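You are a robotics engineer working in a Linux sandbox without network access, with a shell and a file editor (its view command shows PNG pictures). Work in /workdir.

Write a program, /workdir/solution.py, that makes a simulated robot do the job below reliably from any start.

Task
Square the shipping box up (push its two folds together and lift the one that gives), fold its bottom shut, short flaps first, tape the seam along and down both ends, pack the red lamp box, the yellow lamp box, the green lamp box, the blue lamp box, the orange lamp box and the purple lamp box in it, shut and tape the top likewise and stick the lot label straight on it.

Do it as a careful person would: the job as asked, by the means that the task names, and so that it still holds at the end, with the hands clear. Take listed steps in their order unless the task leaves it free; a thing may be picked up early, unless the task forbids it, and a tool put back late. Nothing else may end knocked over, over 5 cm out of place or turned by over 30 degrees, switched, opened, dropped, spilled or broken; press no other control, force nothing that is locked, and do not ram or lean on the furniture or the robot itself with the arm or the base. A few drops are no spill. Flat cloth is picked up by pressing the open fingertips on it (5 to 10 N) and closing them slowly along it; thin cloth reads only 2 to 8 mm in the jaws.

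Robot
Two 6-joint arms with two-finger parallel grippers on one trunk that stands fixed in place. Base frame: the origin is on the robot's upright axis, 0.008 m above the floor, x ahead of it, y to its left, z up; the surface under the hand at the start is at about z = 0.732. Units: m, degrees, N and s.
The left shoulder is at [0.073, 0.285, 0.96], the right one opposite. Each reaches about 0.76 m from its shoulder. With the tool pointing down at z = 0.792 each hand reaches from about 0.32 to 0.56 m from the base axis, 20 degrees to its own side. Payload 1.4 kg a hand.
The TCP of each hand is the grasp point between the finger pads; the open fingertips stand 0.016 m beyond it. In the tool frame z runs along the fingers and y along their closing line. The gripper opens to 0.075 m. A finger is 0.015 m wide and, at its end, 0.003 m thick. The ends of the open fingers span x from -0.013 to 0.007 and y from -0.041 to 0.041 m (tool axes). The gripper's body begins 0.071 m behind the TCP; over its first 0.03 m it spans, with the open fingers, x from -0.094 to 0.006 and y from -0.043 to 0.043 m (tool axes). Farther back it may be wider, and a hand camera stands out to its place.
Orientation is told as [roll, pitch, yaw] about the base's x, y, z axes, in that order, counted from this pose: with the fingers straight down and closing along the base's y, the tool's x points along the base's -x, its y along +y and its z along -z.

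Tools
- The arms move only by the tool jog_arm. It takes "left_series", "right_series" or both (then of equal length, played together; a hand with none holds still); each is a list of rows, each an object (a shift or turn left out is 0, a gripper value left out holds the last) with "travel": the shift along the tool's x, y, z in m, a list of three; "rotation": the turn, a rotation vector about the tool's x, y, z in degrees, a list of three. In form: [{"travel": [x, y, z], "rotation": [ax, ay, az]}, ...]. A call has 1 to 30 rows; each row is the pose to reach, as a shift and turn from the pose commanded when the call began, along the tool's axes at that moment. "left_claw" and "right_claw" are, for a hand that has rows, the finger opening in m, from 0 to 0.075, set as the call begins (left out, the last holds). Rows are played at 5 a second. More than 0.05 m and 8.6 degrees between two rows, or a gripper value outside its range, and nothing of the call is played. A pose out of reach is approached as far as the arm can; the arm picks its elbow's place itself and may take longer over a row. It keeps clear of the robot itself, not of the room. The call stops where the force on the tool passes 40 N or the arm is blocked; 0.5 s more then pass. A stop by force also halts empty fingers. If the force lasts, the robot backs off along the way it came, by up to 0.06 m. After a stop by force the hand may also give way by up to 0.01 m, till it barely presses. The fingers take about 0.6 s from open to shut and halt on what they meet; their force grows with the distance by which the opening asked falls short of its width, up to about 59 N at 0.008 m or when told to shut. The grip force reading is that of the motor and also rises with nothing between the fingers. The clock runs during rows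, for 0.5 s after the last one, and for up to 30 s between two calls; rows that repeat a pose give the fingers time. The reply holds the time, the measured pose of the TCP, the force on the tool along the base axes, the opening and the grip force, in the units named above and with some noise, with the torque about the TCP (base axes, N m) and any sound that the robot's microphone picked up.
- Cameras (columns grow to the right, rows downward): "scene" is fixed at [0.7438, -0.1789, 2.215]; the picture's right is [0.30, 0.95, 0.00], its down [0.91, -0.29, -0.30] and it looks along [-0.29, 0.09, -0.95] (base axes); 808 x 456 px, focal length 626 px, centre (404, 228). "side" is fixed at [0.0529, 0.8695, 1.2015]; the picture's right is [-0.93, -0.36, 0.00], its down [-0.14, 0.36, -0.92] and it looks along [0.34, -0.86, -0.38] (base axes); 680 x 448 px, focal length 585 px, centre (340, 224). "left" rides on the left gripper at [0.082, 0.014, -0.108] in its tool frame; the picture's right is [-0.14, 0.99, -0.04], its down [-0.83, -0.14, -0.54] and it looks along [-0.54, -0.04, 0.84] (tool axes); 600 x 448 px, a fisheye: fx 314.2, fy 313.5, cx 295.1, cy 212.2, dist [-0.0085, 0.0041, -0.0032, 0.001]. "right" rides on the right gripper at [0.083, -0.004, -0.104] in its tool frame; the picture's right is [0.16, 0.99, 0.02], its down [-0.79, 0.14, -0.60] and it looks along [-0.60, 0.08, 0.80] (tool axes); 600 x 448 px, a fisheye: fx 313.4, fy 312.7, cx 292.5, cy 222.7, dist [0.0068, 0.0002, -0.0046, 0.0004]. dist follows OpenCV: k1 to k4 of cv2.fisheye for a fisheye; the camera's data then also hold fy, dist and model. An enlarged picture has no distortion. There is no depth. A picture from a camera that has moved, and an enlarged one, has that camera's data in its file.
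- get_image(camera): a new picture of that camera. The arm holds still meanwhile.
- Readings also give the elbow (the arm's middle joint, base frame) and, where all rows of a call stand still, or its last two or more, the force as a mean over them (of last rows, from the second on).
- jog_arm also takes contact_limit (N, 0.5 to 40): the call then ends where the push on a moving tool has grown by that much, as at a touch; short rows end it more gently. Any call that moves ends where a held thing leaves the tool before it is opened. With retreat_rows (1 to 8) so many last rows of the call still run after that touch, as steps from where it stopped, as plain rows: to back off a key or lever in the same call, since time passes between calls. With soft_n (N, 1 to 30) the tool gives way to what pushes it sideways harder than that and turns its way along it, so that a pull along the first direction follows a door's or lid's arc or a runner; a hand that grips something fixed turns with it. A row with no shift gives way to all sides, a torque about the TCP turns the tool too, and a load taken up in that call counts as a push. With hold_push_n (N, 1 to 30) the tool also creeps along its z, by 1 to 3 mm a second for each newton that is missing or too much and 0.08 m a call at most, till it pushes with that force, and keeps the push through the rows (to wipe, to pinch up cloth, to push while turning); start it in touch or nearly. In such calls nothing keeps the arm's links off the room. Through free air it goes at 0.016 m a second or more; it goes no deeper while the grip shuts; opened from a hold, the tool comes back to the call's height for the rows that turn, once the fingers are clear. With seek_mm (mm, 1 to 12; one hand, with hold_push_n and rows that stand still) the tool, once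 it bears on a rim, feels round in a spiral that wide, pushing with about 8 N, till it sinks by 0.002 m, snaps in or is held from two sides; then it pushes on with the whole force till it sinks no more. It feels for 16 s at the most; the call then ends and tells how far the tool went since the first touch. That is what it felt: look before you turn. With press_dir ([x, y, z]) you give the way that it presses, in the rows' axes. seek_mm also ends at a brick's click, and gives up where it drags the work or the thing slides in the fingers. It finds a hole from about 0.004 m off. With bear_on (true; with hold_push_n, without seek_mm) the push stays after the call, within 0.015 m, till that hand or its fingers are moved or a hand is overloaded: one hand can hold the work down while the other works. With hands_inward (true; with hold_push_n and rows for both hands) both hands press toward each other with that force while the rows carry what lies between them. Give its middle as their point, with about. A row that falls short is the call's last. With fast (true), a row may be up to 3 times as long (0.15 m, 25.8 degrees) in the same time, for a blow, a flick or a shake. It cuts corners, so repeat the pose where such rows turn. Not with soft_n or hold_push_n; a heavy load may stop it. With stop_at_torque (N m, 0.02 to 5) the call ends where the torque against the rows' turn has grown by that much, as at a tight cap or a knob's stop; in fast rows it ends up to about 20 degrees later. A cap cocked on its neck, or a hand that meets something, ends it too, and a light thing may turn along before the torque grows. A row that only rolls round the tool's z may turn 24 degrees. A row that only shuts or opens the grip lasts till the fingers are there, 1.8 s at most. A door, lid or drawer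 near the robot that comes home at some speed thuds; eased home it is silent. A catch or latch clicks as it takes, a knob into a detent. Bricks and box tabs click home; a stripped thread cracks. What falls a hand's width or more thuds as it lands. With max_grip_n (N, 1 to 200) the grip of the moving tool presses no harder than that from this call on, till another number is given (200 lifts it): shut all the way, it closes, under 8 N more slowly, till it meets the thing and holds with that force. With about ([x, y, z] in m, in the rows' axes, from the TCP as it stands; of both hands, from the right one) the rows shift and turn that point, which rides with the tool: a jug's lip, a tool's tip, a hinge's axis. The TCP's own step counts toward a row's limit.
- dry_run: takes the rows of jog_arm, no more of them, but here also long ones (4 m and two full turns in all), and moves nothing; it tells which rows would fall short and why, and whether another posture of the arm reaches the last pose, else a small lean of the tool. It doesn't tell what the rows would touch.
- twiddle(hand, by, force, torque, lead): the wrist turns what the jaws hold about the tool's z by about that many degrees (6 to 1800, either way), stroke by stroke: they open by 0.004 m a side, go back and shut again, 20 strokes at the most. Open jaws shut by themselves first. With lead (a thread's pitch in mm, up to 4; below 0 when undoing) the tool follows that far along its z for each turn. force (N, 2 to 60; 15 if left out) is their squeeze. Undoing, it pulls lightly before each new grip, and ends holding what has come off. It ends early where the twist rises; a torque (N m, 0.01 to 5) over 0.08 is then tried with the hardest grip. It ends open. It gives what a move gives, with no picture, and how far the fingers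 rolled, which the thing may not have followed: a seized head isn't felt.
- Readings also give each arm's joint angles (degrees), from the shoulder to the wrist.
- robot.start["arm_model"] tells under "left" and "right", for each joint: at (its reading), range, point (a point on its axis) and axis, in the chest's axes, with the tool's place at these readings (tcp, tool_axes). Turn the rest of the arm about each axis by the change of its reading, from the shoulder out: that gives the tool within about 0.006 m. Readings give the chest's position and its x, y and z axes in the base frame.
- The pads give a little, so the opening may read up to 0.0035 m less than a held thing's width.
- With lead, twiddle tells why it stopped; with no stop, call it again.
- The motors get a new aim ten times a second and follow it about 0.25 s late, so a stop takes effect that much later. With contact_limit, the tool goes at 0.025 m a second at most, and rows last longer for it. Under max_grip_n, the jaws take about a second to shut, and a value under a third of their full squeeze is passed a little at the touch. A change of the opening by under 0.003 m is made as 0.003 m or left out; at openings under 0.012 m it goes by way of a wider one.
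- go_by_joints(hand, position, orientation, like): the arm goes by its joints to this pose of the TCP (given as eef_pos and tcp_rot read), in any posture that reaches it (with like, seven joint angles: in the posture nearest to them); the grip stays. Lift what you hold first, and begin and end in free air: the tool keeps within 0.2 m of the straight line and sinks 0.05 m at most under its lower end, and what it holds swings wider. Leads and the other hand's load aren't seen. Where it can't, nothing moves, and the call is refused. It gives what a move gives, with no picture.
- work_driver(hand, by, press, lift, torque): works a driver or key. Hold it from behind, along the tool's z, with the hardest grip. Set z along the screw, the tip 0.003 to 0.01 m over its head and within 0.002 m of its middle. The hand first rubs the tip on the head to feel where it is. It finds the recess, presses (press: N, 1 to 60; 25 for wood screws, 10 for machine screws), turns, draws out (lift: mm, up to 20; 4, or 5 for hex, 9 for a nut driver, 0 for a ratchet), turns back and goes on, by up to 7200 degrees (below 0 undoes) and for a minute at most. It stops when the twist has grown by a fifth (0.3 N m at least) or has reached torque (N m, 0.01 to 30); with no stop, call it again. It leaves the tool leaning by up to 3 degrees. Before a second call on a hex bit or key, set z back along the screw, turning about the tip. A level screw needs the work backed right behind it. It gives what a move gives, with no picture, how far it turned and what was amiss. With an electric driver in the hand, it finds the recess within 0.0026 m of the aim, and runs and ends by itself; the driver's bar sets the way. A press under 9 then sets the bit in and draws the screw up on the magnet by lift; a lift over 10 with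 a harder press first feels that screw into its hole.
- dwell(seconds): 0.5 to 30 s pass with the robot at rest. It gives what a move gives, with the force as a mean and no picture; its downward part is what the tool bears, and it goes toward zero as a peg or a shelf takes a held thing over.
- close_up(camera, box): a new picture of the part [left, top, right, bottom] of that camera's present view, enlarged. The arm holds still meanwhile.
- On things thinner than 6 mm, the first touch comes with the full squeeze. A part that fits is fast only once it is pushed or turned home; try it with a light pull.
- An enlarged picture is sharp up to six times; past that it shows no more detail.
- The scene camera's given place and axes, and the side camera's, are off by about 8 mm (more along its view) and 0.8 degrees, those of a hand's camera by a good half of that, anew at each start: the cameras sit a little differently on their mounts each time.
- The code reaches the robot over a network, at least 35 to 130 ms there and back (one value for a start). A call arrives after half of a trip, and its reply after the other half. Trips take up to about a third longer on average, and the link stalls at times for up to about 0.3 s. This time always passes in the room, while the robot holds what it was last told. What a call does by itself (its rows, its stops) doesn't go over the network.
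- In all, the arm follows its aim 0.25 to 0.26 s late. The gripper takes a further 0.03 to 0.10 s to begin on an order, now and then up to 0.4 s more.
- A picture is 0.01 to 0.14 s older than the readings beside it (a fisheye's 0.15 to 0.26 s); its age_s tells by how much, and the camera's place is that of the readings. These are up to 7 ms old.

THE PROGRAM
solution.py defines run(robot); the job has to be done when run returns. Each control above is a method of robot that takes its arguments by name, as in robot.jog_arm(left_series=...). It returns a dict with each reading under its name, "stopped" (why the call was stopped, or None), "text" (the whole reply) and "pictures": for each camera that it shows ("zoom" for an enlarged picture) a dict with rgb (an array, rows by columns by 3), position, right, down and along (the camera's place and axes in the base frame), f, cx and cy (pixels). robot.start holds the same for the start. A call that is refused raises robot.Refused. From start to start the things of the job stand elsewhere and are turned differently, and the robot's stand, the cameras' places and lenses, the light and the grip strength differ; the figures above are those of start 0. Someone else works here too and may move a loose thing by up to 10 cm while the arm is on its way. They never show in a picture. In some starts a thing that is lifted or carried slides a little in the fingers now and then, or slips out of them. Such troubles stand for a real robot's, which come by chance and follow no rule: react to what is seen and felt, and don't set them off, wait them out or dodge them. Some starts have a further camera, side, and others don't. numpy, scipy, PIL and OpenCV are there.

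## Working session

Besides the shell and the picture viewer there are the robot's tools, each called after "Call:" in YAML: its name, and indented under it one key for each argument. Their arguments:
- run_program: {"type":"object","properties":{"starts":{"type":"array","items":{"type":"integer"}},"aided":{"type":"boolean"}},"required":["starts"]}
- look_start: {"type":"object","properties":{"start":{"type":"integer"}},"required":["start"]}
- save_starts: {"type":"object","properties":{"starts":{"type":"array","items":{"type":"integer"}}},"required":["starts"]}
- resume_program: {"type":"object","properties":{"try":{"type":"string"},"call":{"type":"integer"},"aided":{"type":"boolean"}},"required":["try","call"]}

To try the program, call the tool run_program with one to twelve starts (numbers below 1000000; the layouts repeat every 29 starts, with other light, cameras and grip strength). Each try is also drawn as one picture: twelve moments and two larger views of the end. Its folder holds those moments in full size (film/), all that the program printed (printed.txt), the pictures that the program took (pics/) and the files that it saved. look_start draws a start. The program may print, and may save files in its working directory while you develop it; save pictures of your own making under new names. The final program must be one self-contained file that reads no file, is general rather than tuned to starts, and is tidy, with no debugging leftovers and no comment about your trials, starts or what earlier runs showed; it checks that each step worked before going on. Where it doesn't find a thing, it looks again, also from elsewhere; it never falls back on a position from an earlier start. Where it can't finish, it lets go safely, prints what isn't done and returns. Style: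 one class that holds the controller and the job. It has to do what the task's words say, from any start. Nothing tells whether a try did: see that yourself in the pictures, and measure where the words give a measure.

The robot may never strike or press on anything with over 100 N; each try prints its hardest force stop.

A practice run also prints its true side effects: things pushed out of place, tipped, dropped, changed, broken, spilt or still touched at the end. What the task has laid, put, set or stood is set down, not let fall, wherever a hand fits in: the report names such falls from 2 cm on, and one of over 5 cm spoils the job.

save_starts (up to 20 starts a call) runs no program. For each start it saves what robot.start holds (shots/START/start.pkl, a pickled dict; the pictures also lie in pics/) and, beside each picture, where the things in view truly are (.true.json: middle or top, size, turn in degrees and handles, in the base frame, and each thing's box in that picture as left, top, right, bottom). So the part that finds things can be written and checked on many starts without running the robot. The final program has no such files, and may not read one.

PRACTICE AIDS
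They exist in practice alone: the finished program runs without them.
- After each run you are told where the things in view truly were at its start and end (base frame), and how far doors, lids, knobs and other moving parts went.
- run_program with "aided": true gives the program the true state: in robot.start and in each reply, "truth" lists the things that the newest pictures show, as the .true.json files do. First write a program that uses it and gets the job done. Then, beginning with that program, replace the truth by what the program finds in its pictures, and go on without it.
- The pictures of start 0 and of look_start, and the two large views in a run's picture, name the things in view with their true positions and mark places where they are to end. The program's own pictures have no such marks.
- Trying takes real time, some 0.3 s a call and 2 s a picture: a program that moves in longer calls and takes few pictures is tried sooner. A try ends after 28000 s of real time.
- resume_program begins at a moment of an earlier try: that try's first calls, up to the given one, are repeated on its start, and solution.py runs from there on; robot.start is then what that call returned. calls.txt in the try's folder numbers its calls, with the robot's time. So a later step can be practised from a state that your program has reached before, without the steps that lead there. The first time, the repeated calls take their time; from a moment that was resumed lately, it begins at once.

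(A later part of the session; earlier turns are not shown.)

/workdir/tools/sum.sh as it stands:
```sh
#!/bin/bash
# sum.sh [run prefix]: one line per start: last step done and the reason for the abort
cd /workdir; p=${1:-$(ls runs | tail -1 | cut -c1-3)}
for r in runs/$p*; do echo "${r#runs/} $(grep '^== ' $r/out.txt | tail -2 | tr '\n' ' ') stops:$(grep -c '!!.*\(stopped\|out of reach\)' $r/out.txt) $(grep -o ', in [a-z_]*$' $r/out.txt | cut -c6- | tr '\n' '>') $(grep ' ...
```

Call:
run_program:
  starts: [18,19,20,21,22,23,24,25,26,27,28]
  aided: true

```text
start 18: the program ran to its end; ended at 1114 s after 546 calls; force stops 0; side effects: none; picture: runs/116_start18/film.png
truly, at the start (base frame, m): shipping box middle [0.55, 0.106, 0.75], turned -106.0 degrees; red lamp box middle [0.498, -0.291, 0.791], turned -108.0 degrees; shipping box inside top [0.502, 0.12, 0.827], turned -106.0 degrees; yellow lamp box middle [0.398, -0.292, 0.791], turned -76.0 degrees; green lamp box middle [0.352, -0.22, 0.791], turned -98.0 degrees; blue lamp box middle [0.435, -0.175, 0.791], turned -139.0 degrees; orange lamp box middle [0.328, -0.353, 0.791], turned 1.0 degrees; purple lamp box middle [0.334, -0.421, 0.791], turned -109.0 degrees; lot label middle [0.476, 0.53, 0.823], turned -75.0 degrees; shipping box back bottom flap middle [0.418, -0.012, 0.759], turned to 0.0 degrees (shut 90.0, open 0.0); shipping box right bottom flap middle [0.412, -0.047, 0.753], turned to -0.0 degrees (shut 90.0, open 0.0); shipping box front bottom flap middle [0.459, 0.132, 0.75], turned to 0.0 degrees (shut 90.0, open 0.0); shipping box left bottom flap middle [0.473, 0.165, 0.757], turned to 0.0 degrees (shut 90.0, open 0.0); shipping box back wall middle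 [0.508, -0.038, 0.759], turned to 178.0 degrees (shut 90.0, open 0.0); shipping box left wall middle [0.559, 0.14, 0.757], turned to 2.0 degrees (shut 90.0, open 0.0); packing tape roll middle [0.534, -0.518, 0.771], turned -16.0 degrees
truly, at the end (base frame, m): shipping box middle [0.512, 0.103, 0.806], turned -61.0 degrees; red lamp box middle [0.449, 0.141, 0.798], turned -64.0 degrees; shipping box inside top [0.445, 0.066, 0.756], turned -61.0 degrees; yellow lamp box middle [0.515, 0.028, 0.798], turned 26.0 degrees; green lamp box middle [0.483, 0.088, 0.794], turned 31.0 degrees; blue lamp box middle [0.394, 0.114, 0.798], turned 116.0 degrees; orange lamp box middle [0.464, 0.002, 0.798], turned -153.0 degrees; purple lamp box middle [0.429, 0.06, 0.794], turned -61.0 degrees; lot label middle [0.481, 0.085, 0.863], turned -152.0 degrees; shipping box left top flap middle [0.41, 0.129, 0.858], turned to 89.9 degrees (shut 90.0, open 0.0); shipping box left wall middle [0.391, 0.163, 0.806], turned to 89.3 degrees (shut 90.0, open 0.0); packing tape roll middle [0.534, -0.518, 0.771], turned -16.0 degrees
truly, parts that move: shipping box back bottom flap turns from 90 (shut) to 0 (open) degrees: 0 at the start, -9.9 to 90.3 on the way, 90 at the end; shipping box right bottom flap turns from 90 (shut) to 0 (open) degrees: -0 at the start, -0 to 108 on the way, 89.7 at the end; shipping box front bottom flap turns from 90 (shut) to 0 (open) degrees: 0 at the start, -3.9 to 90.3 on the way, 90 at the end; shipping box left bottom flap turns from 90 (shut) to 0 (open) degrees: 0 at the start, -0.1 to 109.9 on the way, 89.7 at the end; shipping box back wall turns from 90 (shut) to 0 (open) degrees: 178 at the start, 45 to 178 on the way, 90.7 at the end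; shipping box left wall turns from 90 (shut) to 0 (open) degrees: 2 at the start, 2 to 135 on the way, 89.3 at the end; shipping box left top flap turns from 90 (shut) to 0 (open) degrees: 0 at the start, 0 to 99.3 on the way, 89.9 at the end; shipping box front top flap turns from 90 (shut) to 0 (open) degrees: 0 at the start, -0.3 to 90.3 on the way, 90.2 at the end

start 19: the program ran to its end; ended at 1091 s after 523 calls; force stops 0; side effects: none; picture: runs/116_start19/film.png
truly, at the start (base frame, m): red lamp box middle [0.445, -0.462, 0.786], turned 54.0 degrees; shipping box inside top [0.462, -0.004, 0.823], turned -84.0 degrees; yellow lamp box middle [0.437, -0.373, 0.786], turned 71.0 degrees; green lamp box middle [0.312, -0.394, 0.786], turned 83.0 degrees; blue lamp box middle [0.448, -0.301, 0.786], turned -23.0 degrees; orange lamp box middle [0.346, -0.309, 0.786], turned 55.0 degrees; purple lamp box middle [0.622, -0.303, 0.786], turned -88.0 degrees; lot label middle [0.392, 0.461, 0.819], turned -93.0 degrees; shipping box left bottom flap middle [0.418, 0.027, 0.753], turned to 0.0 degrees (shut 90.0, open 0.0); shipping box front bottom flap middle [0.418, -0.009, 0.746], turned to 0.0 degrees (shut 90.0, open 0.0); shipping box right bottom flap middle [0.442, -0.192, 0.749], turned to -0.0 degrees (shut 90.0, open 0.0); shipping box back bottom flap middle [0.434, -0.158, 0.755], turned to 0.0 degrees (shut 90.0, open 0.0); shipping box left wall middle [0.508, 0.036, 0.753], turned to 2.0 degrees (shut 90.0, open 0.0); shipping box right wall middle [0.531, -0.183, 0.749], turned to 2.0 degrees (shut 90.0, open 0.0); shipping box back wall middle [0.528, -0.148, 0.755], turned to 178.0 degrees (shut 90.0,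 open 0.0); shipping box left top flap middle [0.597, 0.046, 0.753], turned to 0.0 degrees (shut 90.0, open 0.0)
truly, at the end (base frame, m): shipping box middle [0.516, 0.024, 0.802], turned -68.0 degrees; red lamp box middle [0.462, 0.07, 0.793], turned 21.0 degrees; shipping box inside top [0.445, -0.005, 0.752], turned -68.0 degrees; yellow lamp box middle [0.515, -0.052, 0.793], turned -69.0 degrees; green lamp box middle [0.487, 0.011, 0.79], turned -156.0 degrees; blue lamp box middle [0.404, 0.049, 0.793], turned -159.0 degrees; orange lamp box middle [0.457, -0.075, 0.793], turned -157.0 degrees; purple lamp box middle [0.43, -0.01, 0.79], turned -158.0 degrees; lot label middle [0.487, 0.008, 0.859], turned -158.0 degrees; shipping box right top flap middle [0.472, -0.076, 0.854], turned to 89.8 degrees (shut 90.0, open 0.0); label feeder middle [0.43, 0.459, 0.782], turned -93.0 degrees; shipping box back top flap middle [0.41, -0.024, 0.857], turned to 90.1 degrees (shut 90.0, open 0.0); shipping box back wall middle [0.375, -0.038, 0.802], turned to 91.8 degrees (shut 90.0, open 0.0)
truly, parts that move: shipping box left bottom flap turns from 90 (shut) to 0 (open) degrees: 0 at the start, 0 to 110.3 on the way, 89.7 at the end; shipping box front bottom flap turns from 90 (shut) to 0 (open) degrees: 0 at the start, -4.9 to 90.3 on the way, 90 at the end; shipping box right bottom flap turns from 90 (shut) to 0 (open) degrees: -0 at the start, -0 to 107.5 on the way, 89.7 at the end; shipping box back bottom flap turns from 90 (shut) to 0 (open) degrees: 0 at the start, -5.4 to 90.3 on the way, 90 at the end; shipping box left wall turns from 90 (shut) to 0 (open) degrees: 2 at the start, 2 to 135 on the way, 88.2 at the end; shipping box right wall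 turns from 90 (shut) to 0 (open) degrees: 2 at the start, 2 to 135 on the way, 88.2 at the end; shipping box back wall turns from 90 (shut) to 0 (open) degrees: 178 at the start, 45 to 178 on the way, 91.8 at the end; shipping box left top flap turns from 90 (shut) to 0 (open) degrees: 0 at the start, 0 to 97.6 on the way, 89.8 at the end

start 20: the program ran to its end; ended at 1178 s after 563 calls; force stops 0; side effects: none; picture: runs/116_start20/film.png
truly, at the start (base frame, m): shipping box middle [0.417, 0.18, 0.747], turned -86.0 degrees; red lamp box middle [0.336, -0.121, 0.786], turned -69.0 degrees; shipping box inside top [0.367, 0.177, 0.824], turned -86.0 degrees; yellow lamp box middle [0.578, -0.147, 0.786], turned -163.0 degrees; green lamp box middle [0.417, -0.139, 0.786], turned 76.0 degrees; blue lamp box middle [0.346, -0.195, 0.786], turned -71.0 degrees; orange lamp box middle [0.363, -0.388, 0.786], turned 24.0 degrees; purple lamp box middle [0.529, -0.235, 0.786], turned 114.0 degrees; lot label middle [0.336, 0.556, 0.82], turned -88.0 degrees; shipping box back bottom flap middle [0.333, 0.025, 0.756], turned to 0.0 degrees (shut 90.0, open 0.0); shipping box front bottom flap middle [0.323, 0.174, 0.747], turned to 0.0 degrees (shut 90.0, open 0.0); shipping box left bottom flap middle [0.325, 0.21, 0.753], turned to 0.0 degrees (shut 90.0, open 0.0); shipping box back wall middle [0.426, 0.031, 0.756], turned to 178.0 degrees (shut 90.0, open 0.0); shipping box left wall middle [0.415, 0.215, 0.753], turned to 2.0 degrees (shut 90.0, open 0.0); packing tape roll middle [0.514, -0.441, 0.768], turned 18.0 degrees; shipping box back top flap middle [0.52, 0.037, 0.756], turned to 0.0 degrees (shut 90.0, open 0.0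)
truly, at the end (base frame, m): shipping box middle [0.521, 0.089, 0.803], turned -69.0 degrees; red lamp box middle [0.47, 0.137, 0.794], turned -71.0 degrees; shipping box inside top [0.449, 0.062, 0.753], turned -69.0 degrees; yellow lamp box middle [0.519, 0.018, 0.794], turned 108.0 degrees; green lamp box middle [0.495, 0.08, 0.79], turned -159.0 degrees; blue lamp box middle [0.408, 0.116, 0.794], turned -160.0 degrees; orange lamp box middle [0.459, -0.001, 0.794], turned -160.0 degrees; purple lamp box middle [0.433, 0.063, 0.79], turned -70.0 degrees; lot label middle [0.483, 0.076, 0.86], turned -159.0 degrees; packing tape roll middle [0.514, -0.441, 0.768], turned 18.0 degrees; shipping box left top flap middle [0.424, 0.13, 0.855], turned to 89.7 degrees (shut 90.0, open 0.0); shipping box left wall middle [0.41, 0.166, 0.803], turned to 89.2 degrees (shut 90.0, open 0.0); label feeder middle [0.374, 0.557, 0.783], turned -88.0 degrees
truly, parts that move: shipping box back bottom flap turns from 90 (shut) to 0 (open) degrees: 0 at the start, -12.7 to 90.3 on the way, 90 at the end; shipping box front bottom flap turns from 90 (shut) to 0 (open) degrees: 0 at the start, -5.2 to 90.3 on the way, 90 at the end; shipping box left bottom flap turns from 90 (shut) to 0 (open) degrees: 0 at the start, 0 to 115.6 on the way, 89.7 at the end; shipping box back wall turns from 90 (shut) to 0 (open) degrees: 178 at the start, 45 to 178 on the way, 90.8 at the end; shipping box left wall turns from 90 (shut) to 0 (open) degrees: 2 at the start, 2 to 135 on the way, 89.2 at the end; shipping box back top flap turns from 90 (shut) to 0 (open) degrees: 0 at the start, -4.8 to 90.3 on the way, 89.9 at the end; shipping box left top flap turns from 90 (shut) to 0 (open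) degrees: 0 at the start, 0 to 96.7 on the way, 89.7 at the end; shipping box front top flap turns from 90 (shut) to 0 (open) degrees: 0 at the start, -0.5 to 90.3 on the way, 90.1 at the end

start 21: the program ran to its end; ended at 1019 s after 512 calls; force stops 0; side effects: none; picture: runs/116_start21/film.png
truly, at the start (base frame, m): shipping box middle [0.452, 0.175, 0.739], turned -85.0 degrees; red lamp box middle [0.458, -0.165, 0.78], turned 148.0 degrees; shipping box inside top [0.402, 0.17, 0.815], turned -85.0 degrees; yellow lamp box middle [0.374, -0.138, 0.78], turned 112.0 degrees; green lamp box middle [0.309, -0.271, 0.78], turned 2.0 degrees; blue lamp box middle [0.422, -0.228, 0.78], turned -78.0 degrees; orange lamp box middle [0.316, -0.38, 0.78], turned -110.0 degrees; purple lamp box middle [0.551, -0.207, 0.78], turned 60.0 degrees; lot label middle [0.471, 0.555, 0.812], turned -73.0 degrees; shipping box back bottom flap middle [0.372, 0.017, 0.748], turned to 0.0 degrees (shut 90.0, open 0.0); shipping box front bottom flap middle [0.358, 0.166, 0.739], turned to 0.0 degrees (shut 90.0, open 0.0); shipping box left bottom flap middle [0.359, 0.201, 0.745], turned to 0.0 degrees (shut 90.0, open 0.0); shipping box back wall middle [0.465, 0.025, 0.748], turned to 178.0 degrees (shut 90.0, open 0.0); shipping box left wall middle [0.449, 0.209, 0.745], turned to 2.0 degrees (shut 90.0, open 0.0); shipping box back top flap middle [0.559, 0.034, 0.748], turned to 0.0 degrees (shut 90.0, open 0.0); shipping box front top flap middle [0.545, 0.183, 0.739], turned to 0.0 degrees (shut 90.0, open 0.0)
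truly, at the end (base frame, m): shipping box middle [0.52, 0.099, 0.794], turned -65.0 degrees; red lamp box middle [0.466, 0.145, 0.787], turned 25.0 degrees; shipping box inside top [0.45, 0.067, 0.745], turned -65.0 degrees; yellow lamp box middle [0.523, 0.026, 0.787], turned -71.0 degrees; green lamp box middle [0.497, 0.087, 0.784], turned 24.0 degrees; blue lamp box middle [0.408, 0.125, 0.787], turned 112.0 degrees; orange lamp box middle [0.465, 0.001, 0.787], turned 23.0 degrees; purple lamp box middle [0.435, 0.065, 0.784], turned 115.0 degrees; lot label middle [0.483, 0.081, 0.852], turned -155.0 degrees; shipping box back top flap middle [0.416, 0.049, 0.85], turned to 90.1 degrees (shut 90.0, open 0.0); shipping box right top flap middle [0.481, -0.001, 0.846], turned to 89.8 degrees (shut 90.0, open 0.0); shipping box back wall middle [0.381, 0.033, 0.794], turned to 91.0 degrees (shut 90.0, open 0.0); shipping box left top flap middle [0.421, 0.133, 0.846], turned to 89.8 degrees (shut 90.0, open 0.0); shipping box left wall middle [0.404, 0.168, 0.794], turned to 89.0 degrees (shut 90.0, open 0.0); shipping box right wall middle [0.497, -0.035, 0.794], turned to 89.0 degrees (shut 90.0, open 0.0); packing tape roll middle [0.488, -0.475, 0.761], turned 21.0 degrees
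truly, parts that move: shipping box back bottom flap turns from 90 (shut) to 0 (open) degrees: 0 at the start, -8.8 to 90.3 on the way, 90 at the end; shipping box front bottom flap turns from 90 (shut) to 0 (open) degrees: 0 at the start, -5.7 to 90.3 on the way, 90 at the end; shipping box left bottom flap turns from 90 (shut) to 0 (open) degrees: 0 at the start, 0 to 107.7 on the way, 89.7 at the end; shipping box back wall turns from 90 (shut) to 0 (open) degrees: 178 at the start, 45 to 178 on the way, 91 at the end; shipping box left wall turns from 90 (shut) to 0 (open) degrees: 2 at the start, 2 to 135 on the way, 89 at the end; shipping box back top flap turns from 90 (shut) to 0 (open) degrees: 0 at the start, -5.7 to 90.3 on the way, 90.1 at the end; shipping box front top flap turns from 90 (shut) to 0 (open) degrees: 0 at the start, -0.6 to 90.3 on the way, 90.1 at the end; shipping box left top flap turns from 90 (shut) to 0 (open) degrees: 0 at the start, 0 to 96.7 on the way, 89.8 at the end

start 22: the program ran to its end; ended at 975 s after 510 calls; force stops 0; side effects: small carton front top is still touched; sc gun is still touched; picture: runs/116_start22/film.png
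truly, at the start (base frame, m): red lamp box middle [0.641, -0.19, 0.778], turned 123.0 degrees; shipping box inside top [0.467, 0.16, 0.813], turned -70.0 degrees; yellow lamp box middle [0.604, -0.34, 0.778], turned -70.0 degrees; green lamp box middle [0.609, -0.123, 0.778], turned 75.0 degrees; blue lamp box middle [0.534, -0.281, 0.778], turned 120.0 degrees; orange lamp box middle [0.437, -0.16, 0.778], turned 161.0 degrees; purple lamp box middle [0.429, -0.283, 0.778], turned 83.0 degrees; lot label middle [0.41, 0.549, 0.809], turned -83.0 degrees; shipping box left bottom flap middle [0.417, 0.18, 0.742], turned to 0.0 degrees (shut 90.0, open 0.0); shipping box front bottom flap middle [0.426, 0.145, 0.736], turned to 0.0 degrees (shut 90.0, open 0.0); shipping box back bottom flap middle [0.476, 0.004, 0.745], turned to 0.0 degrees (shut 90.0, open 0.0); shipping box left wall middle [0.502, 0.21, 0.742], turned to 2.0 degrees (shut 90.0, open 0.0); shipping box right bottom flap middle [0.492, -0.027, 0.739], turned to -0.0 degrees (shut 90.0, open 0.0); shipping box back wall middle [0.565, 0.036, 0.745], turned to 178.0 degrees (shut 90.0, open 0.0); shipping box left top flap middle [0.587, 0.241, 0.742], turned to 0.0 degrees (shut 90.0, open 0.0); shipping box front top flap middle [0.602, 0.209, 0.736], turned to 0.0 degrees (shut 90.0, open 0.0)
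truly, at the end (base frame, m): shipping box middle [0.532, 0.093, 0.792], turned -67.0 degrees; red lamp box middle [0.478, 0.14, 0.785], turned 21.0 degrees; shipping box inside top [0.461, 0.063, 0.742], turned -67.0 degrees; yellow lamp box middle [0.53, 0.017, 0.785], turned -158.0 degrees; green lamp box middle [0.507, 0.08, 0.781], turned -67.0 degrees; blue lamp box middle [0.422, 0.117, 0.785], turned 111.0 degrees; orange lamp box middle [0.476, -0.005, 0.785], turned -68.0 degrees; purple lamp box middle [0.447, 0.056, 0.781], turned 112.0 degrees; lot label middle [0.41, 0.549, 0.809], turned -83.0 degrees; shipping box front top flap middle [0.497, 0.078, 0.847], turned to 90.3 degrees (shut 90.0, open 0.0); shipping box back top flap middle [0.427, 0.045, 0.847], turned to 90.3 degrees (shut 90.0, open 0.0); shipping box right top flap middle [0.489, -0.007, 0.843], turned to 90.0 degrees (shut 90.0, open 0.0); blue tape gun middle [0.519, -0.075, 1.009], turned -66.0 degrees; shipping box left top flap middle [0.434, 0.13, 0.843], turned to 90.0 degrees (shut 90.0, open 0.0); shipping box back wall middle [0.392, 0.03, 0.792], turned to 91.6 degrees (shut 90.0, open 0.0); shipping box right wall middle [0.505, -0.042, 0.792], turned to 88.4 degrees (shut 90.0, open 0.0)
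truly, parts that move: shipping box left bottom flap turns from 90 (shut) to 0 (open) degrees: 0 at the start, 0 to 110.2 on the way, 89.7 at the end; shipping box front bottom flap turns from 90 (shut) to 0 (open) degrees: 0 at the start, -4.1 to 90.3 on the way, 90 at the end; shipping box back bottom flap turns from 90 (shut) to 0 (open) degrees: 0 at the start, -5.6 to 90.3 on the way, 90.1 at the end; shipping box left wall turns from 90 (shut) to 0 (open) degrees: 2 at the start, 2 to 135 on the way, 88.3 at the end; shipping box right bottom flap turns from 90 (shut) to 0 (open) degrees: -0 at the start, -0 to 106.8 on the way, 89.8 at the end; shipping box back wall turns from 90 (shut) to 0 (open) degrees: 178 at the start, 45 to 178 on the way, 91.6 at the end; shipping box left top flap turns from 90 (shut) to 0 (open) degrees: 0 at the start, 0 to 96.9 on the way, 90 at the end; shipping box front top flap turns from 90 (shut) to 0 (open) degrees: 0 at the start, -0.6 to 90.3 on the way, 90.3 at the end

start 23: the program ran to its end; ended at 731 s after 351 calls; force stops 0; side effects: none; picture: runs/116_start23/film.png
truly, at the start (base frame, m): shipping box middle [0.568, 0.148, 0.751], turned -121.0 degrees; red lamp box middle [0.73, -0.129, 0.792], turned -106.0 degrees; shipping box inside top [0.525, 0.174, 0.828], turned -121.0 degrees; yellow lamp box middle [0.415, -0.121, 0.792], turned -74.0 degrees; green lamp box middle [0.561, -0.339, 0.792], turned -98.0 degrees; blue lamp box middle [0.601, -0.173, 0.792], turned 29.0 degrees; orange lamp box middle [0.47, -0.193, 0.792], turned -64.0 degrees; purple lamp box middle [0.419, -0.292, 0.792], turned 19.0 degrees; lot label middle [0.531, 0.581, 0.824], turned -98.0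 degrees; shipping box back bottom flap middle [0.41, 0.069, 0.76], turned to 0.0 degrees (shut 90.0, open 0.0); shipping box right bottom flap middle [0.395, 0.037, 0.754], turned to -0.0 degrees (shut 90.0, open 0.0); shipping box front bottom flap middle [0.487, 0.197, 0.751], turned to 0.0 degrees (shut 90.0, open 0.0); shipping box back wall middle [0.49, 0.02, 0.76], turned to 178.0 degrees (shut 90.0, open 0.0); shipping box right wall middle [0.471, -0.01, 0.754], turned to 2.0 degrees (shut 90.0, open 0.0); shipping box left bottom flap middle [0.509, 0.225, 0.758], turned to 0.0 degrees (shut 90.0, open 0.0); shipping box left wall middle [0.586, 0.178, 0.758], turned to 2.0 degrees (shut 90.0, open 0.0)
truly, at the end (base frame, m): shipping box middle [0.516, -0.105, 0.807], turned -77.0 degrees; red lamp box middle [0.469, -0.047, 0.799], turned -77.0 degrees; shipping box inside top [0.441, -0.122, 0.757], turned -77.0 degrees; yellow lamp box middle [0.42, -0.272, 0.792], turned -75.0 degrees; green lamp box middle [0.561, -0.339, 0.792], turned -98.0 degrees; blue lamp box middle [0.601, -0.173, 0.792], turned 29.0 degrees; orange lamp box middle [0.479, -0.265, 0.792], turned -45.0 degrees; purple lamp box middle [0.424, -0.318, 0.792], turned 15.0 degrees; lot label middle [0.531, 0.581, 0.824], turned -98.0 degrees; shipping box left top flap middle [0.417, -0.017, 0.897], turned to 0.5 degrees (shut 90.0, open 0.0); shipping box front top flap middle [0.516, -0.105, 0.901], turned to 0.2 degrees (shut 90.0, open 0.0); shipping box back top flap middle [0.368, -0.145, 0.901], turned to 1.2 degrees (shut 90.0, open 0.0); shipping box left wall middle [0.417, -0.016, 0.807], turned to 87.4 degrees (shut 90.0, open 0.0); shipping box right top flap middle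 [0.467, -0.235, 0.897], turned to -0.0 degrees (shut 90.0, open 0.0); shipping box left bottom flap middle [0.427, -0.053, 0.755], turned to 89.9 degrees (shut 90.0, open 0.0); shipping box back wall middle [0.368, -0.146, 0.807], turned to 92.6 degrees (shut 90.0, open 0.0)
truly, parts that move: shipping box back bottom flap turns from 90 (shut) to 0 (open) degrees: 0 at the start, -4.6 to 90.3 on the way, 90.2 at the end; shipping box right bottom flap turns from 90 (shut) to 0 (open) degrees: -0 at the start, -0 to 109.3 on the way, 89.9 at the end; shipping box front bottom flap turns from 90 (shut) to 0 (open) degrees: 0 at the start, -4.9 to 90.3 on the way, 90.2 at the end; shipping box back wall turns from 90 (shut) to 0 (open) degrees: 178 at the start, 45 to 178 on the way, 92.6 at the end; shipping box right wall turns from 90 (shut) to 0 (open) degrees: 2 at the start, 2 to 91.8 on the way, 87.4 at the end; shipping box left bottom flap turns from 90 (shut) to 0 (open) degrees: 0 at the start, 0 to 107.9 on the way, 89.9 at the end; shipping box left wall turns from 90 (shut) to 0 (open) degrees: 2 at the start, 2 to 135 on the way, 87.4 at the end; shipping box left top flap turns from 90 (shut) to 0 (open) degrees: 0 at the start, 0 to 0.6 on the way, 0.5 at the end

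start 24: the program ran to its end; ended at 1042 s after 523 calls; force stops 0; side effects: none; picture: runs/116_start24/film.png
truly, at the start (base frame, m): red lamp box middle [0.529, -0.314, 0.791], turned 161.0 degrees; shipping box inside top [0.366, 0.076, 0.826], turned -56.0 degrees; yellow lamp box middle [0.328, -0.182, 0.791], turned -52.0 degrees; green lamp box middle [0.443, -0.212, 0.791], turned -85.0 degrees; blue lamp box middle [0.44, -0.333, 0.791], turned -79.0 degrees; orange lamp box middle [0.356, -0.468, 0.791], turned 104.0 degrees; purple lamp box middle [0.333, -0.292, 0.791], turned -156.0 degrees; lot label middle [0.44, 0.53, 0.822], turned -79.0 degrees; shipping box left bottom flap middle [0.313, 0.083, 0.756], turned to 0.0 degrees (shut 90.0, open 0.0); shipping box front bottom flap middle [0.329, 0.051, 0.749], turned to 0.0 degrees (shut 90.0, open 0.0); shipping box left wall middle [0.388, 0.133, 0.756], turned to 2.0 degrees (shut 90.0, open 0.0); shipping box back bottom flap middle [0.413, -0.073, 0.758], turned to 0.0 degrees (shut 90.0, open 0.0); shipping box right bottom flap middle [0.436, -0.1, 0.752], turned to -0.0 degrees (shut 90.0, open 0.0); shipping box back wall middle [0.491, -0.021, 0.758], turned to 178.0 degrees (shut 90.0, open 0.0); shipping box left top flap middle [0.462, 0.183, 0.756], turned to 0.0 degrees (shut 90.0, open 0.0); shipping box front top flap middle [0.485, 0.156, 0.749], turned to 0.0 degrees (shut 90.0, open 0.0)
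truly, at the end (base frame, m): shipping box middle [0.488, 0.128, 0.805], turned -58.0 degrees; red lamp box middle [0.432, 0.164, 0.798], turned -149.0 degrees; shipping box inside top [0.424, 0.087, 0.755], turned -58.0 degrees; yellow lamp box middle [0.502, 0.053, 0.798], turned 122.0 degrees; green lamp box middle [0.461, 0.113, 0.794], turned -58.0 degrees; blue lamp box middle [0.371, 0.133, 0.798], turned 120.0 degrees; orange lamp box middle [0.444, 0.024, 0.798], turned -59.0 degrees; purple lamp box middle [0.405, 0.082, 0.794], turned -147.0 degrees; lot label middle [0.456, 0.106, 0.862], turned -148.0 degrees; shipping box left top flap middle [0.385, 0.148, 0.857], turned to 89.7 degrees (shut 90.0, open 0.0); shipping box left wall middle [0.364, 0.18, 0.805], turned to 89.0 degrees (shut 90.0, open 0.0); blue tape gun middle [0.43, 0.372, 0.776], turned 0.0 degrees; shipping box back top flap middle [0.392, 0.064, 0.86], turned to 89.9 degrees (shut 90.0, open 0.0); shipping box back wall middle [0.36, 0.043, 0.805], turned to 91.0 degrees (shut 90.0, open 0.0); shipping box right top flap middle [0.463, 0.023, 0.857], turned to 89.7 degrees (shut 90.0, open 0.0); shipping box right wall middle [0.484, -0.009, 0.805], turned to 89.0 degrees (shut 90.0, open 0.0)
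truly, parts that move: shipping box left bottom flap turns from 90 (shut) to 0 (open) degrees: 0 at the start, 0 to 110.5 on the way, 89.7 at the end; shipping box front bottom flap turns from 90 (shut) to 0 (open) degrees: 0 at the start, -5.2 to 90.3 on the way, 90 at the end; shipping box left wall turns from 90 (shut) to 0 (open) degrees: 2 at the start, 2 to 135 on the way, 89 at the end; shipping box back bottom flap turns from 90 (shut) to 0 (open) degrees: 0 at the start, -5.4 to 90.3 on the way, 90 at the end; shipping box right bottom flap turns from 90 (shut) to 0 (open) degrees: -0 at the start, -0 to 107 on the way, 89.7 at the end; shipping box back wall turns from 90 (shut) to 0 (open) degrees: 178 at the start, 45 to 178 on the way, 91 at the end; shipping box left top flap turns from 90 (shut) to 0 (open) degrees: 0 at the start, 0 to 98.2 on the way, 89.7 at the end; shipping box front top flap turns from 90 (shut) to 0 (open) degrees: 0 at the start, -0.6 to 90.3 on the way, 90.1 at the end

start 25: the program ran to its end; ended at 75 s after 41 calls; force stops 0; side effects: none; picture: runs/116_start25/film.png
truly, at the start (base frame, m): red lamp box middle [0.474, -0.3, 0.787], turned 140.0 degrees; shipping box inside top [0.365, 0.136, 0.822], turned -95.0 degrees; yellow lamp box middle [0.375, -0.303, 0.787], turned 31.0 degrees; green lamp box middle [0.611, -0.287, 0.787], turned 124.0 degrees; blue lamp box middle [0.523, -0.224, 0.787], turned 98.0 degrees; orange lamp box middle [0.46, -0.384, 0.787], turned 76.0 degrees; purple lamp box middle [0.351, -0.198, 0.787], turned 171.0 degrees; lot label middle [0.382, 0.511, 0.819], turned -81.0 degrees; shipping box back bottom flap middle [0.307, -0.009, 0.755], turned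 to 0.0 degrees (shut 90.0, open 0.0); shipping box front bottom flap middle [0.321, 0.14, 0.746], turned to 0.0 degrees (shut 90.0, open 0.0); shipping box right bottom flap middle [0.307, -0.045, 0.748], turned to -0.0 degrees (shut 90.0, open 0.0); shipping box left bottom flap middle [0.328, 0.174, 0.752], turned to 0.0 degrees (shut 90.0, open 0.0); shipping box back wall middle [0.4, -0.018, 0.755], turned to 178.0 degrees (shut 90.0, open 0.0); shipping box left wall middle [0.418, 0.166, 0.752], turned to 2.0 degrees (shut 90.0, open 0.0); shipping box back top flap middle [0.493, -0.027, 0.755], turned to 0.0 degrees (shut 90.0, open 0.0); shipping box right top flap middle [0.486, -0.062, 0.748], turned to -0.0 degrees (shut 90.0, open 0.0)
truly, at the end (base frame, m): red lamp box middle [0.474, -0.3, 0.787], turned 140.0 degrees; shipping box inside top [0.365, 0.136, 0.822], turned -95.0 degrees; yellow lamp box middle [0.375, -0.303, 0.787], turned 31.0 degrees; green lamp box middle [0.611, -0.287, 0.787], turned 124.0 degrees; blue lamp box middle [0.523, -0.224, 0.787], turned 98.0 degrees; orange lamp box middle [0.46, -0.384, 0.787], turned 76.0 degrees; purple lamp box middle [0.351, -0.198, 0.787], turned 171.0 degrees; lot label middle [0.382, 0.511, 0.819], turned -81.0 degrees; shipping box back wall middle [0.4, -0.018, 0.755], turned to 178.0 degrees (shut 90.0, open 0.0); shipping box back top flap middle [0.493, -0.027, 0.755], turned to 0.0 degrees (shut 90.0, open 0.0); shipping box back bottom flap middle [0.307, -0.009, 0.755], turned to 0.0 degrees (shut 90.0, open 0.0); shipping box right wall middle [0.397, -0.054, 0.748], turned to 2.0 degrees (shut 90.0, open 0.0); shipping box left wall middle [0.418, 0.166, 0.752], turned to 2.0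 degrees (shut 90.0, open 0.0); shipping box front top flap middle [0.508, 0.122, 0.746], turned to 0.0 degrees (shut 90.0, open 0.0); shipping box front bottom flap middle [0.321, 0.14, 0.746], turned to 0.0 degrees (shut 90.0, open 0.0); shipping box right bottom flap middle [0.307, -0.045, 0.748], turned to -0.0 degrees (shut 90.0, open 0.0)
truly, parts that move: shipping box back bottom flap turns from 90 (shut) to 0 (open) degrees: 0 at the start, 0 to 0 on the way, 0 at the end; shipping box front bottom flap turns from 90 (shut) to 0 (open) degrees: 0 at the start, 0 to 0 on the way, 0 at the end; shipping box right bottom flap turns from 90 (shut) to 0 (open) degrees: -0 at the start, -0 to -0 on the way, -0 at the end; shipping box left bottom flap turns from 90 (shut) to 0 (open) degrees: 0 at the start, 0 to 0 on the way, 0 at the end; shipping box back wall turns from 90 (shut) to 0 (open) degrees: 178 at the start, 178 to 178 on the way, 178 at the end; shipping box left wall turns from 90 (shut) to 0 (open) degrees: 2 at the start, 2 to 2 on the way, 2 at the end; shipping box back top flap turns from 90 (shut) to 0 (open) degrees: 0 at the start, 0 to 0 on the way, 0 at the end; shipping box right top flap turns from 90 (shut) to 0 (open) degrees: -0 at the start, -0 to -0 on the way, -0 at the end

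start 26: the program ran to its end; ended at 1062 s after 532 calls; force stops 0; side effects: none; picture: runs/116_start26/film.png
truly, at the start (base frame, m): shipping box middle [0.467, 0.145, 0.738], turned -88.0 degrees; red lamp box middle [0.34, -0.25, 0.779], turned -153.0 degrees; shipping box inside top [0.418, 0.144, 0.815], turned -88.0 degrees; yellow lamp box middle [0.37, -0.418, 0.779], turned 113.0 degrees; green lamp box middle [0.334, -0.144, 0.779], turned 92.0 degrees; blue lamp box middle [0.535, -0.141, 0.779], turned -76.0 degrees; orange lamp box middle [0.356, -0.336, 0.779], turned 160.0 degrees; purple lamp box middle [0.495, -0.291, 0.779], turned -51.0 degrees; lot label middle [0.41, 0.568, 0.811], turned -86.0 degrees; shipping box back bottom flap middle [0.379, -0.008, 0.747], turned to 0.0 degrees (shut 90.0, open 0.0); shipping box front bottom flap middle [0.373, 0.142, 0.738], turned to 0.0 degrees (shut 90.0, open 0.0); shipping box left bottom flap middle [0.376, 0.177, 0.745], turned to 0.0 degrees (shut 90.0, open 0.0); shipping box right bottom flap middle [0.384, -0.043, 0.741], turned to -0.0 degrees (shut 90.0, open 0.0); shipping box back wall middle [0.473, -0.004, 0.747], turned to 178.0 degrees (shut 90.0, open 0.0); shipping box left wall middle [0.466, 0.181, 0.745], turned to 2.0 degrees (shut 90.0, open 0.0); shipping box right wall middle [0.474, -0.04, 0.741], turned to 2.0 degrees (shut 90.0, open 0.0)
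truly, at the end (base frame, m): shipping box middle [0.529, 0.092, 0.794], turned -66.0 degrees; red lamp box middle [0.472, 0.136, 0.786], turned -159.0 degrees; shipping box inside top [0.459, 0.061, 0.744], turned -66.0 degrees; green lamp box middle [0.501, 0.076, 0.782], turned -67.0 degrees; blue lamp box middle [0.416, 0.115, 0.786], turned 112.0 degrees; purple lamp box middle [0.438, 0.055, 0.782], turned 23.0 degrees; lot label middle [0.491, 0.076, 0.851], turned -156.0 degrees; packing tape roll middle [0.527, -0.449, 0.76], turned 71.0 degrees; blue tape gun middle [0.402, 0.386, 0.765], turned 8.0 degrees; shipping box left top flap middle [0.43, 0.127, 0.846], turned to 89.8 degrees (shut 90.0, open 0.0); shipping box left wall middle [0.414, 0.162, 0.794], turned to 88.9 degrees (shut 90.0, open 0.0)
truly, parts that move: shipping box back bottom flap turns from 90 (shut) to 0 (open) degrees: 0 at the start, -9 to 90.3 on the way, 90 at the end; shipping box front bottom flap turns from 90 (shut) to 0 (open) degrees: 0 at the start, -4.2 to 90.3 on the way, 90 at the end; shipping box left bottom flap turns from 90 (shut) to 0 (open) degrees: 0 at the start, 0 to 108.5 on the way, 89.7 at the end; shipping box right bottom flap turns from 90 (shut) to 0 (open) degrees: -0 at the start, -0 to 106.6 on the way, 89.7 at the end; shipping box back wall turns from 90 (shut) to 0 (open) degrees: 178 at the start, 45 to 178 on the way, 91.1 at the end; shipping box left wall turns from 90 (shut) to 0 (open) degrees: 2 at the start, 2 to 135 on the way, 88.9 at the end; shipping box right wall turns from 90 (shut) to 0 (open) degrees: 2 at the start, 2 to 91.7 on the way, 88.9 at the end; shipping box back top flap turns from 90 (shut) to 0 (open) degrees: 0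 at the start, -3.7 to 90.3 on the way, 90.1 at the end

start 27: the program ran to its end; ended at 1012 s after 520 calls; force stops 0; side effects: none; picture: runs/116_start27/film.png
truly, at the start (base frame, m): red lamp box middle [0.367, -0.471, 0.774], turned 109.0 degrees; shipping box inside top [0.401, 0.137, 0.81], turned -85.0 degrees; yellow lamp box middle [0.318, -0.257, 0.774], turned -66.0 degrees; green lamp box middle [0.384, -0.158, 0.774], turned 149.0 degrees; blue lamp box middle [0.294, -0.392, 0.774], turned -113.0 degrees; orange lamp box middle [0.481, -0.243, 0.774], turned -67.0 degrees; purple lamp box middle [0.445, -0.394, 0.774], turned 94.0 degrees; lot label middle [0.357, 0.53, 0.806], turned -109.0 degrees; shipping box back bottom flap middle [0.369, -0.016, 0.742], turned to 0.0 degrees (shut 90.0, open 0.0); shipping box front bottom flap middle [0.357, 0.133, 0.733], turned to 0.0 degrees (shut 90.0, open 0.0); shipping box left bottom flap middle [0.357, 0.169, 0.74], turned to 0.0 degrees (shut 90.0, open 0.0); shipping box back wall middle [0.463, -0.008, 0.742], turned to 178.0 degrees (shut 90.0, open 0.0); shipping box left wall middle [0.447, 0.176, 0.74], turned to 2.0 degrees (shut 90.0, open 0.0); shipping box back top flap middle [0.556, 0.0, 0.742], turned to -0.0 degrees (shut 90.0, open 0.0); shipping box front top flap middle [0.544, 0.149, 0.733], turned to 0.0 degrees (shut 90.0, open 0.0); shipping box left top flap middle [0.537, 0.184, 0.74], turned to 0.0 degrees (shut 90.0, open 0.0)
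truly, at the end (base frame, m): shipping box middle [0.539, 0.069, 0.789], turned -72.0 degrees; red lamp box middle [0.489, 0.122, 0.782], turned 15.0 degrees; shipping box inside top [0.466, 0.046, 0.739], turned -72.0 degrees; yellow lamp box middle [0.532, -0.007, 0.782], turned 15.0 degrees; green lamp box middle [0.513, 0.053, 0.778], turned -73.0 degrees; blue lamp box middle [0.428, 0.106, 0.782], turned 105.0 degrees; orange lamp box middle [0.469, -0.023, 0.782], turned 15.0 degrees; purple lamp box middle [0.448, 0.046, 0.778], turned 106.0 degrees; lot label middle [0.504, 0.059, 0.846], turned -162.0 degrees; label feeder middle [0.392, 0.517, 0.769], turned -109.0 degrees; blue tape gun middle [0.444, 0.341, 0.76], turned 8.0 degrees; shipping box right top flap middle [0.488, -0.025, 0.841], turned to 89.9 degrees (shut 90.0, open 0.0); shipping box back top flap middle [0.43, 0.032, 0.844], turned to 90.2 degrees (shut 90.0, open 0.0); shipping box back wall middle [0.393, 0.021, 0.789], turned to 90.8 degrees (shut 90.0, open 0.0); shipping box right wall middle [0.5, -0.062, 0.789], turned to 89.2 degrees (shut 90.0, open 0.0); shipping box left wall middle [0.432, 0.151, 0.789], turned to 89.2 degrees (shut 90.0, open 0.0)
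truly, parts that move: shipping box back bottom flap turns from 90 (shut) to 0 (open) degrees: 0 at the start, -10.7 to 90.3 on the way, 90 at the end; shipping box front bottom flap turns from 90 (shut) to 0 (open) degrees: 0 at the start, -7.2 to 90.3 on the way, 90 at the end; shipping box left bottom flap turns from 90 (shut) to 0 (open) degrees: 0 at the start, 0 to 107.3 on the way, 89.7 at the end; shipping box back wall turns from 90 (shut) to 0 (open) degrees: 178 at the start, 45 to 178 on the way, 90.8 at the end; shipping box left wall turns from 90 (shut) to 0 (open) degrees: 2 at the start, 2 to 135 on the way, 89.2 at the end; shipping box back top flap turns from 90 (shut) to 0 (open) degrees: -0 at the start, -4.2 to 90.3 on the way, 90.2 at the end; shipping box front top flap turns from 90 (shut) to 0 (open) degrees: 0 at the start, -0.2 to 90.3 on the way, 90.2 at the end; shipping box left top flap turns from 90 (shut) to 0 (open) degrees: 0 at the start, 0 to 97 on the way, 89.9 at the end

start 28: the program ran to its end; ended at 1042 s after 519 calls; force stops 0; side effects: none; picture: runs/116_start28/film.png
truly, at the start (base frame, m): red lamp box middle [0.352, -0.347, 0.774], turned -15.0 degrees; shipping box inside top [0.429, 0.048, 0.809], turned -80.0 degrees; yellow lamp box middle [0.314, -0.181, 0.774], turned -121.0 degrees; green lamp box middle [0.488, -0.255, 0.774], turned -57.0 degrees; blue lamp box middle [0.396, -0.416, 0.774], turned -96.0 degrees; orange lamp box middle [0.487, -0.495, 0.774], turned 102.0 degrees; purple lamp box middle [0.335, -0.487, 0.774], turned 58.0 degrees; lot label middle [0.405, 0.457, 0.805], turned -112.0 degrees; shipping box left bottom flap middle [0.383, 0.076, 0.738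], turned to 0.0 degrees (shut 90.0, open 0.0); shipping box front bottom flap middle [0.385, 0.04, 0.732], turned to 0.0 degrees (shut 90.0, open 0.0); shipping box back bottom flap middle [0.411, -0.107, 0.741], turned to 0.0 degrees (shut 90.0, open 0.0); shipping box right bottom flap middle [0.421, -0.141, 0.735], turned to -0.0 degrees (shut 90.0, open 0.0); shipping box left wall middle [0.472, 0.091, 0.738], turned to 2.0 degrees (shut 90.0, open 0.0); shipping box back wall middle [0.504, -0.091, 0.741], turned to 178.0 degrees (shut 90.0, open 0.0); blue tape gun middle [0.404, 0.244, 0.759], turned 6.0 degrees; shipping box left top flap middle [0.56, 0.107, 0.738], turned to 0.0 degrees (shut 90.0, open 0.0)
truly, at the end (base frame, m): shipping box middle [0.491, 0.042, 0.788], turned -55.0 degrees; red lamp box middle [0.431, 0.077, 0.781], turned -147.0 degrees; yellow lamp box middle [0.508, -0.032, 0.781], turned 33.0 degrees; green lamp box middle [0.471, 0.023, 0.777], turned -56.0 degrees; blue lamp box middle [0.379, 0.046, 0.781], turned 122.0 degrees; orange lamp box middle [0.457, -0.067, 0.781], turned -58.0 degrees; purple lamp box middle [0.416, -0.012, 0.777], turned 124.0 degrees; lot label middle [0.458, 0.019, 0.845], turned -145.0 degrees; shipping box back top flap middle [0.397, -0.026, 0.843], turned to 90.2 degrees (shut 90.0, open 0.0); shipping box back wall middle [0.366, -0.048, 0.788], turned to 91.0 degrees (shut 90.0, open 0.0); shipping box right top flap middle [0.47, -0.064, 0.839], turned to 89.9 degrees (shut 90.0, open 0.0); shipping box right wall middle [0.492, -0.095, 0.788], turned to 89.0 degrees (shut 90.0, open 0.0); label feeder middle [0.44, 0.443, 0.768], turned -112.0 degrees; shipping box left top flap middle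 [0.387, 0.058, 0.839], turned to 89.9 degrees (shut 90.0, open 0.0); shipping box front top flap middle [0.459, 0.02, 0.843], turned to 90.2 degrees (shut 90.0, open 0.0); shipping box back bottom flap middle [0.397, -0.026, 0.732], turned to 90.0 degrees (shut 90.0, open 0.0)
truly, parts that move: shipping box left bottom flap turns from 90 (shut) to 0 (open) degrees: 0 at the start, 0 to 109.3 on the way, 89.7 at the end; shipping box front bottom flap turns from 90 (shut) to 0 (open) degrees: 0 at the start, -6 to 90.3 on the way, 90 at the end; shipping box back bottom flap turns from 90 (shut) to 0 (open) degrees: 0 at the start, -5.2 to 90.3 on the way, 90 at the end; shipping box right bottom flap turns from 90 (shut) to 0 (open) degrees: -0 at the start, -0 to 108.1 on the way, 89.7 at the end; shipping box left wall turns from 90 (shut) to 0 (open) degrees: 2 at the start, 2 to 135 on the way, 89 at the end; shipping box back wall turns from 90 (shut) to 0 (open) degrees: 178 at the start, 45 to 178 on the way, 91 at the end; shipping box left top flap turns from 90 (shut) to 0 (open) degrees: 0 at the start, 0 to 97.5 on the way, 89.9 at the end; shipping box front top flap turns from 90 (shut) to 0 (open) degrees: 0 at the start, -1.4 to 90.3 on the way, 90.2 at the end
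```

```bash
cd /workdir && bash tools/sum.sh
```

```text
116_start18 == [546] t=1113.8 s18 == [546] t=1113.8 end  stops:2  
116_start19 == [523] t=1090.2 s18 == [523] t=1090.2 end  stops:0  
116_start20 == [563] t=1178.0 s18 == [563] t=1178.0 end  stops:2  
116_start21 == [512] t=1018.3 s18 == [512] t=1018.3 end  stops:0  
116_start22 == [433] t=869.1 s15 == [510] t=975.3 end  stops:1 run>main>see_through>tape>insist> RuntimeError: the tape doesn't stick on the right end
116_start23 == [314] t=653.2 s8 == [351] t=730.8 end  stops:1 run>main>see_through>pack>locate> RuntimeError: the yellow lamp box isn't to be seen
116_start24 == [523] t=1041.8 s18 == [523] t=1041.8 end  stops:3  
116_start25 == [41] t=74.5 end  stops:0 run>main>see_through>survey>calibrate>locate> RuntimeError: the carton isn't to be seen
116_start26 == [532] t=1062.0 s18 == [532] t=1062.0 end  stops:0  
116_start27 == [520] t=1011.6 s18 == [520] t=1011.6 end  stops:0  
116_start28 == [519] t=1042.0 s18 == [519] t=1042.0 end  stops:0  
```

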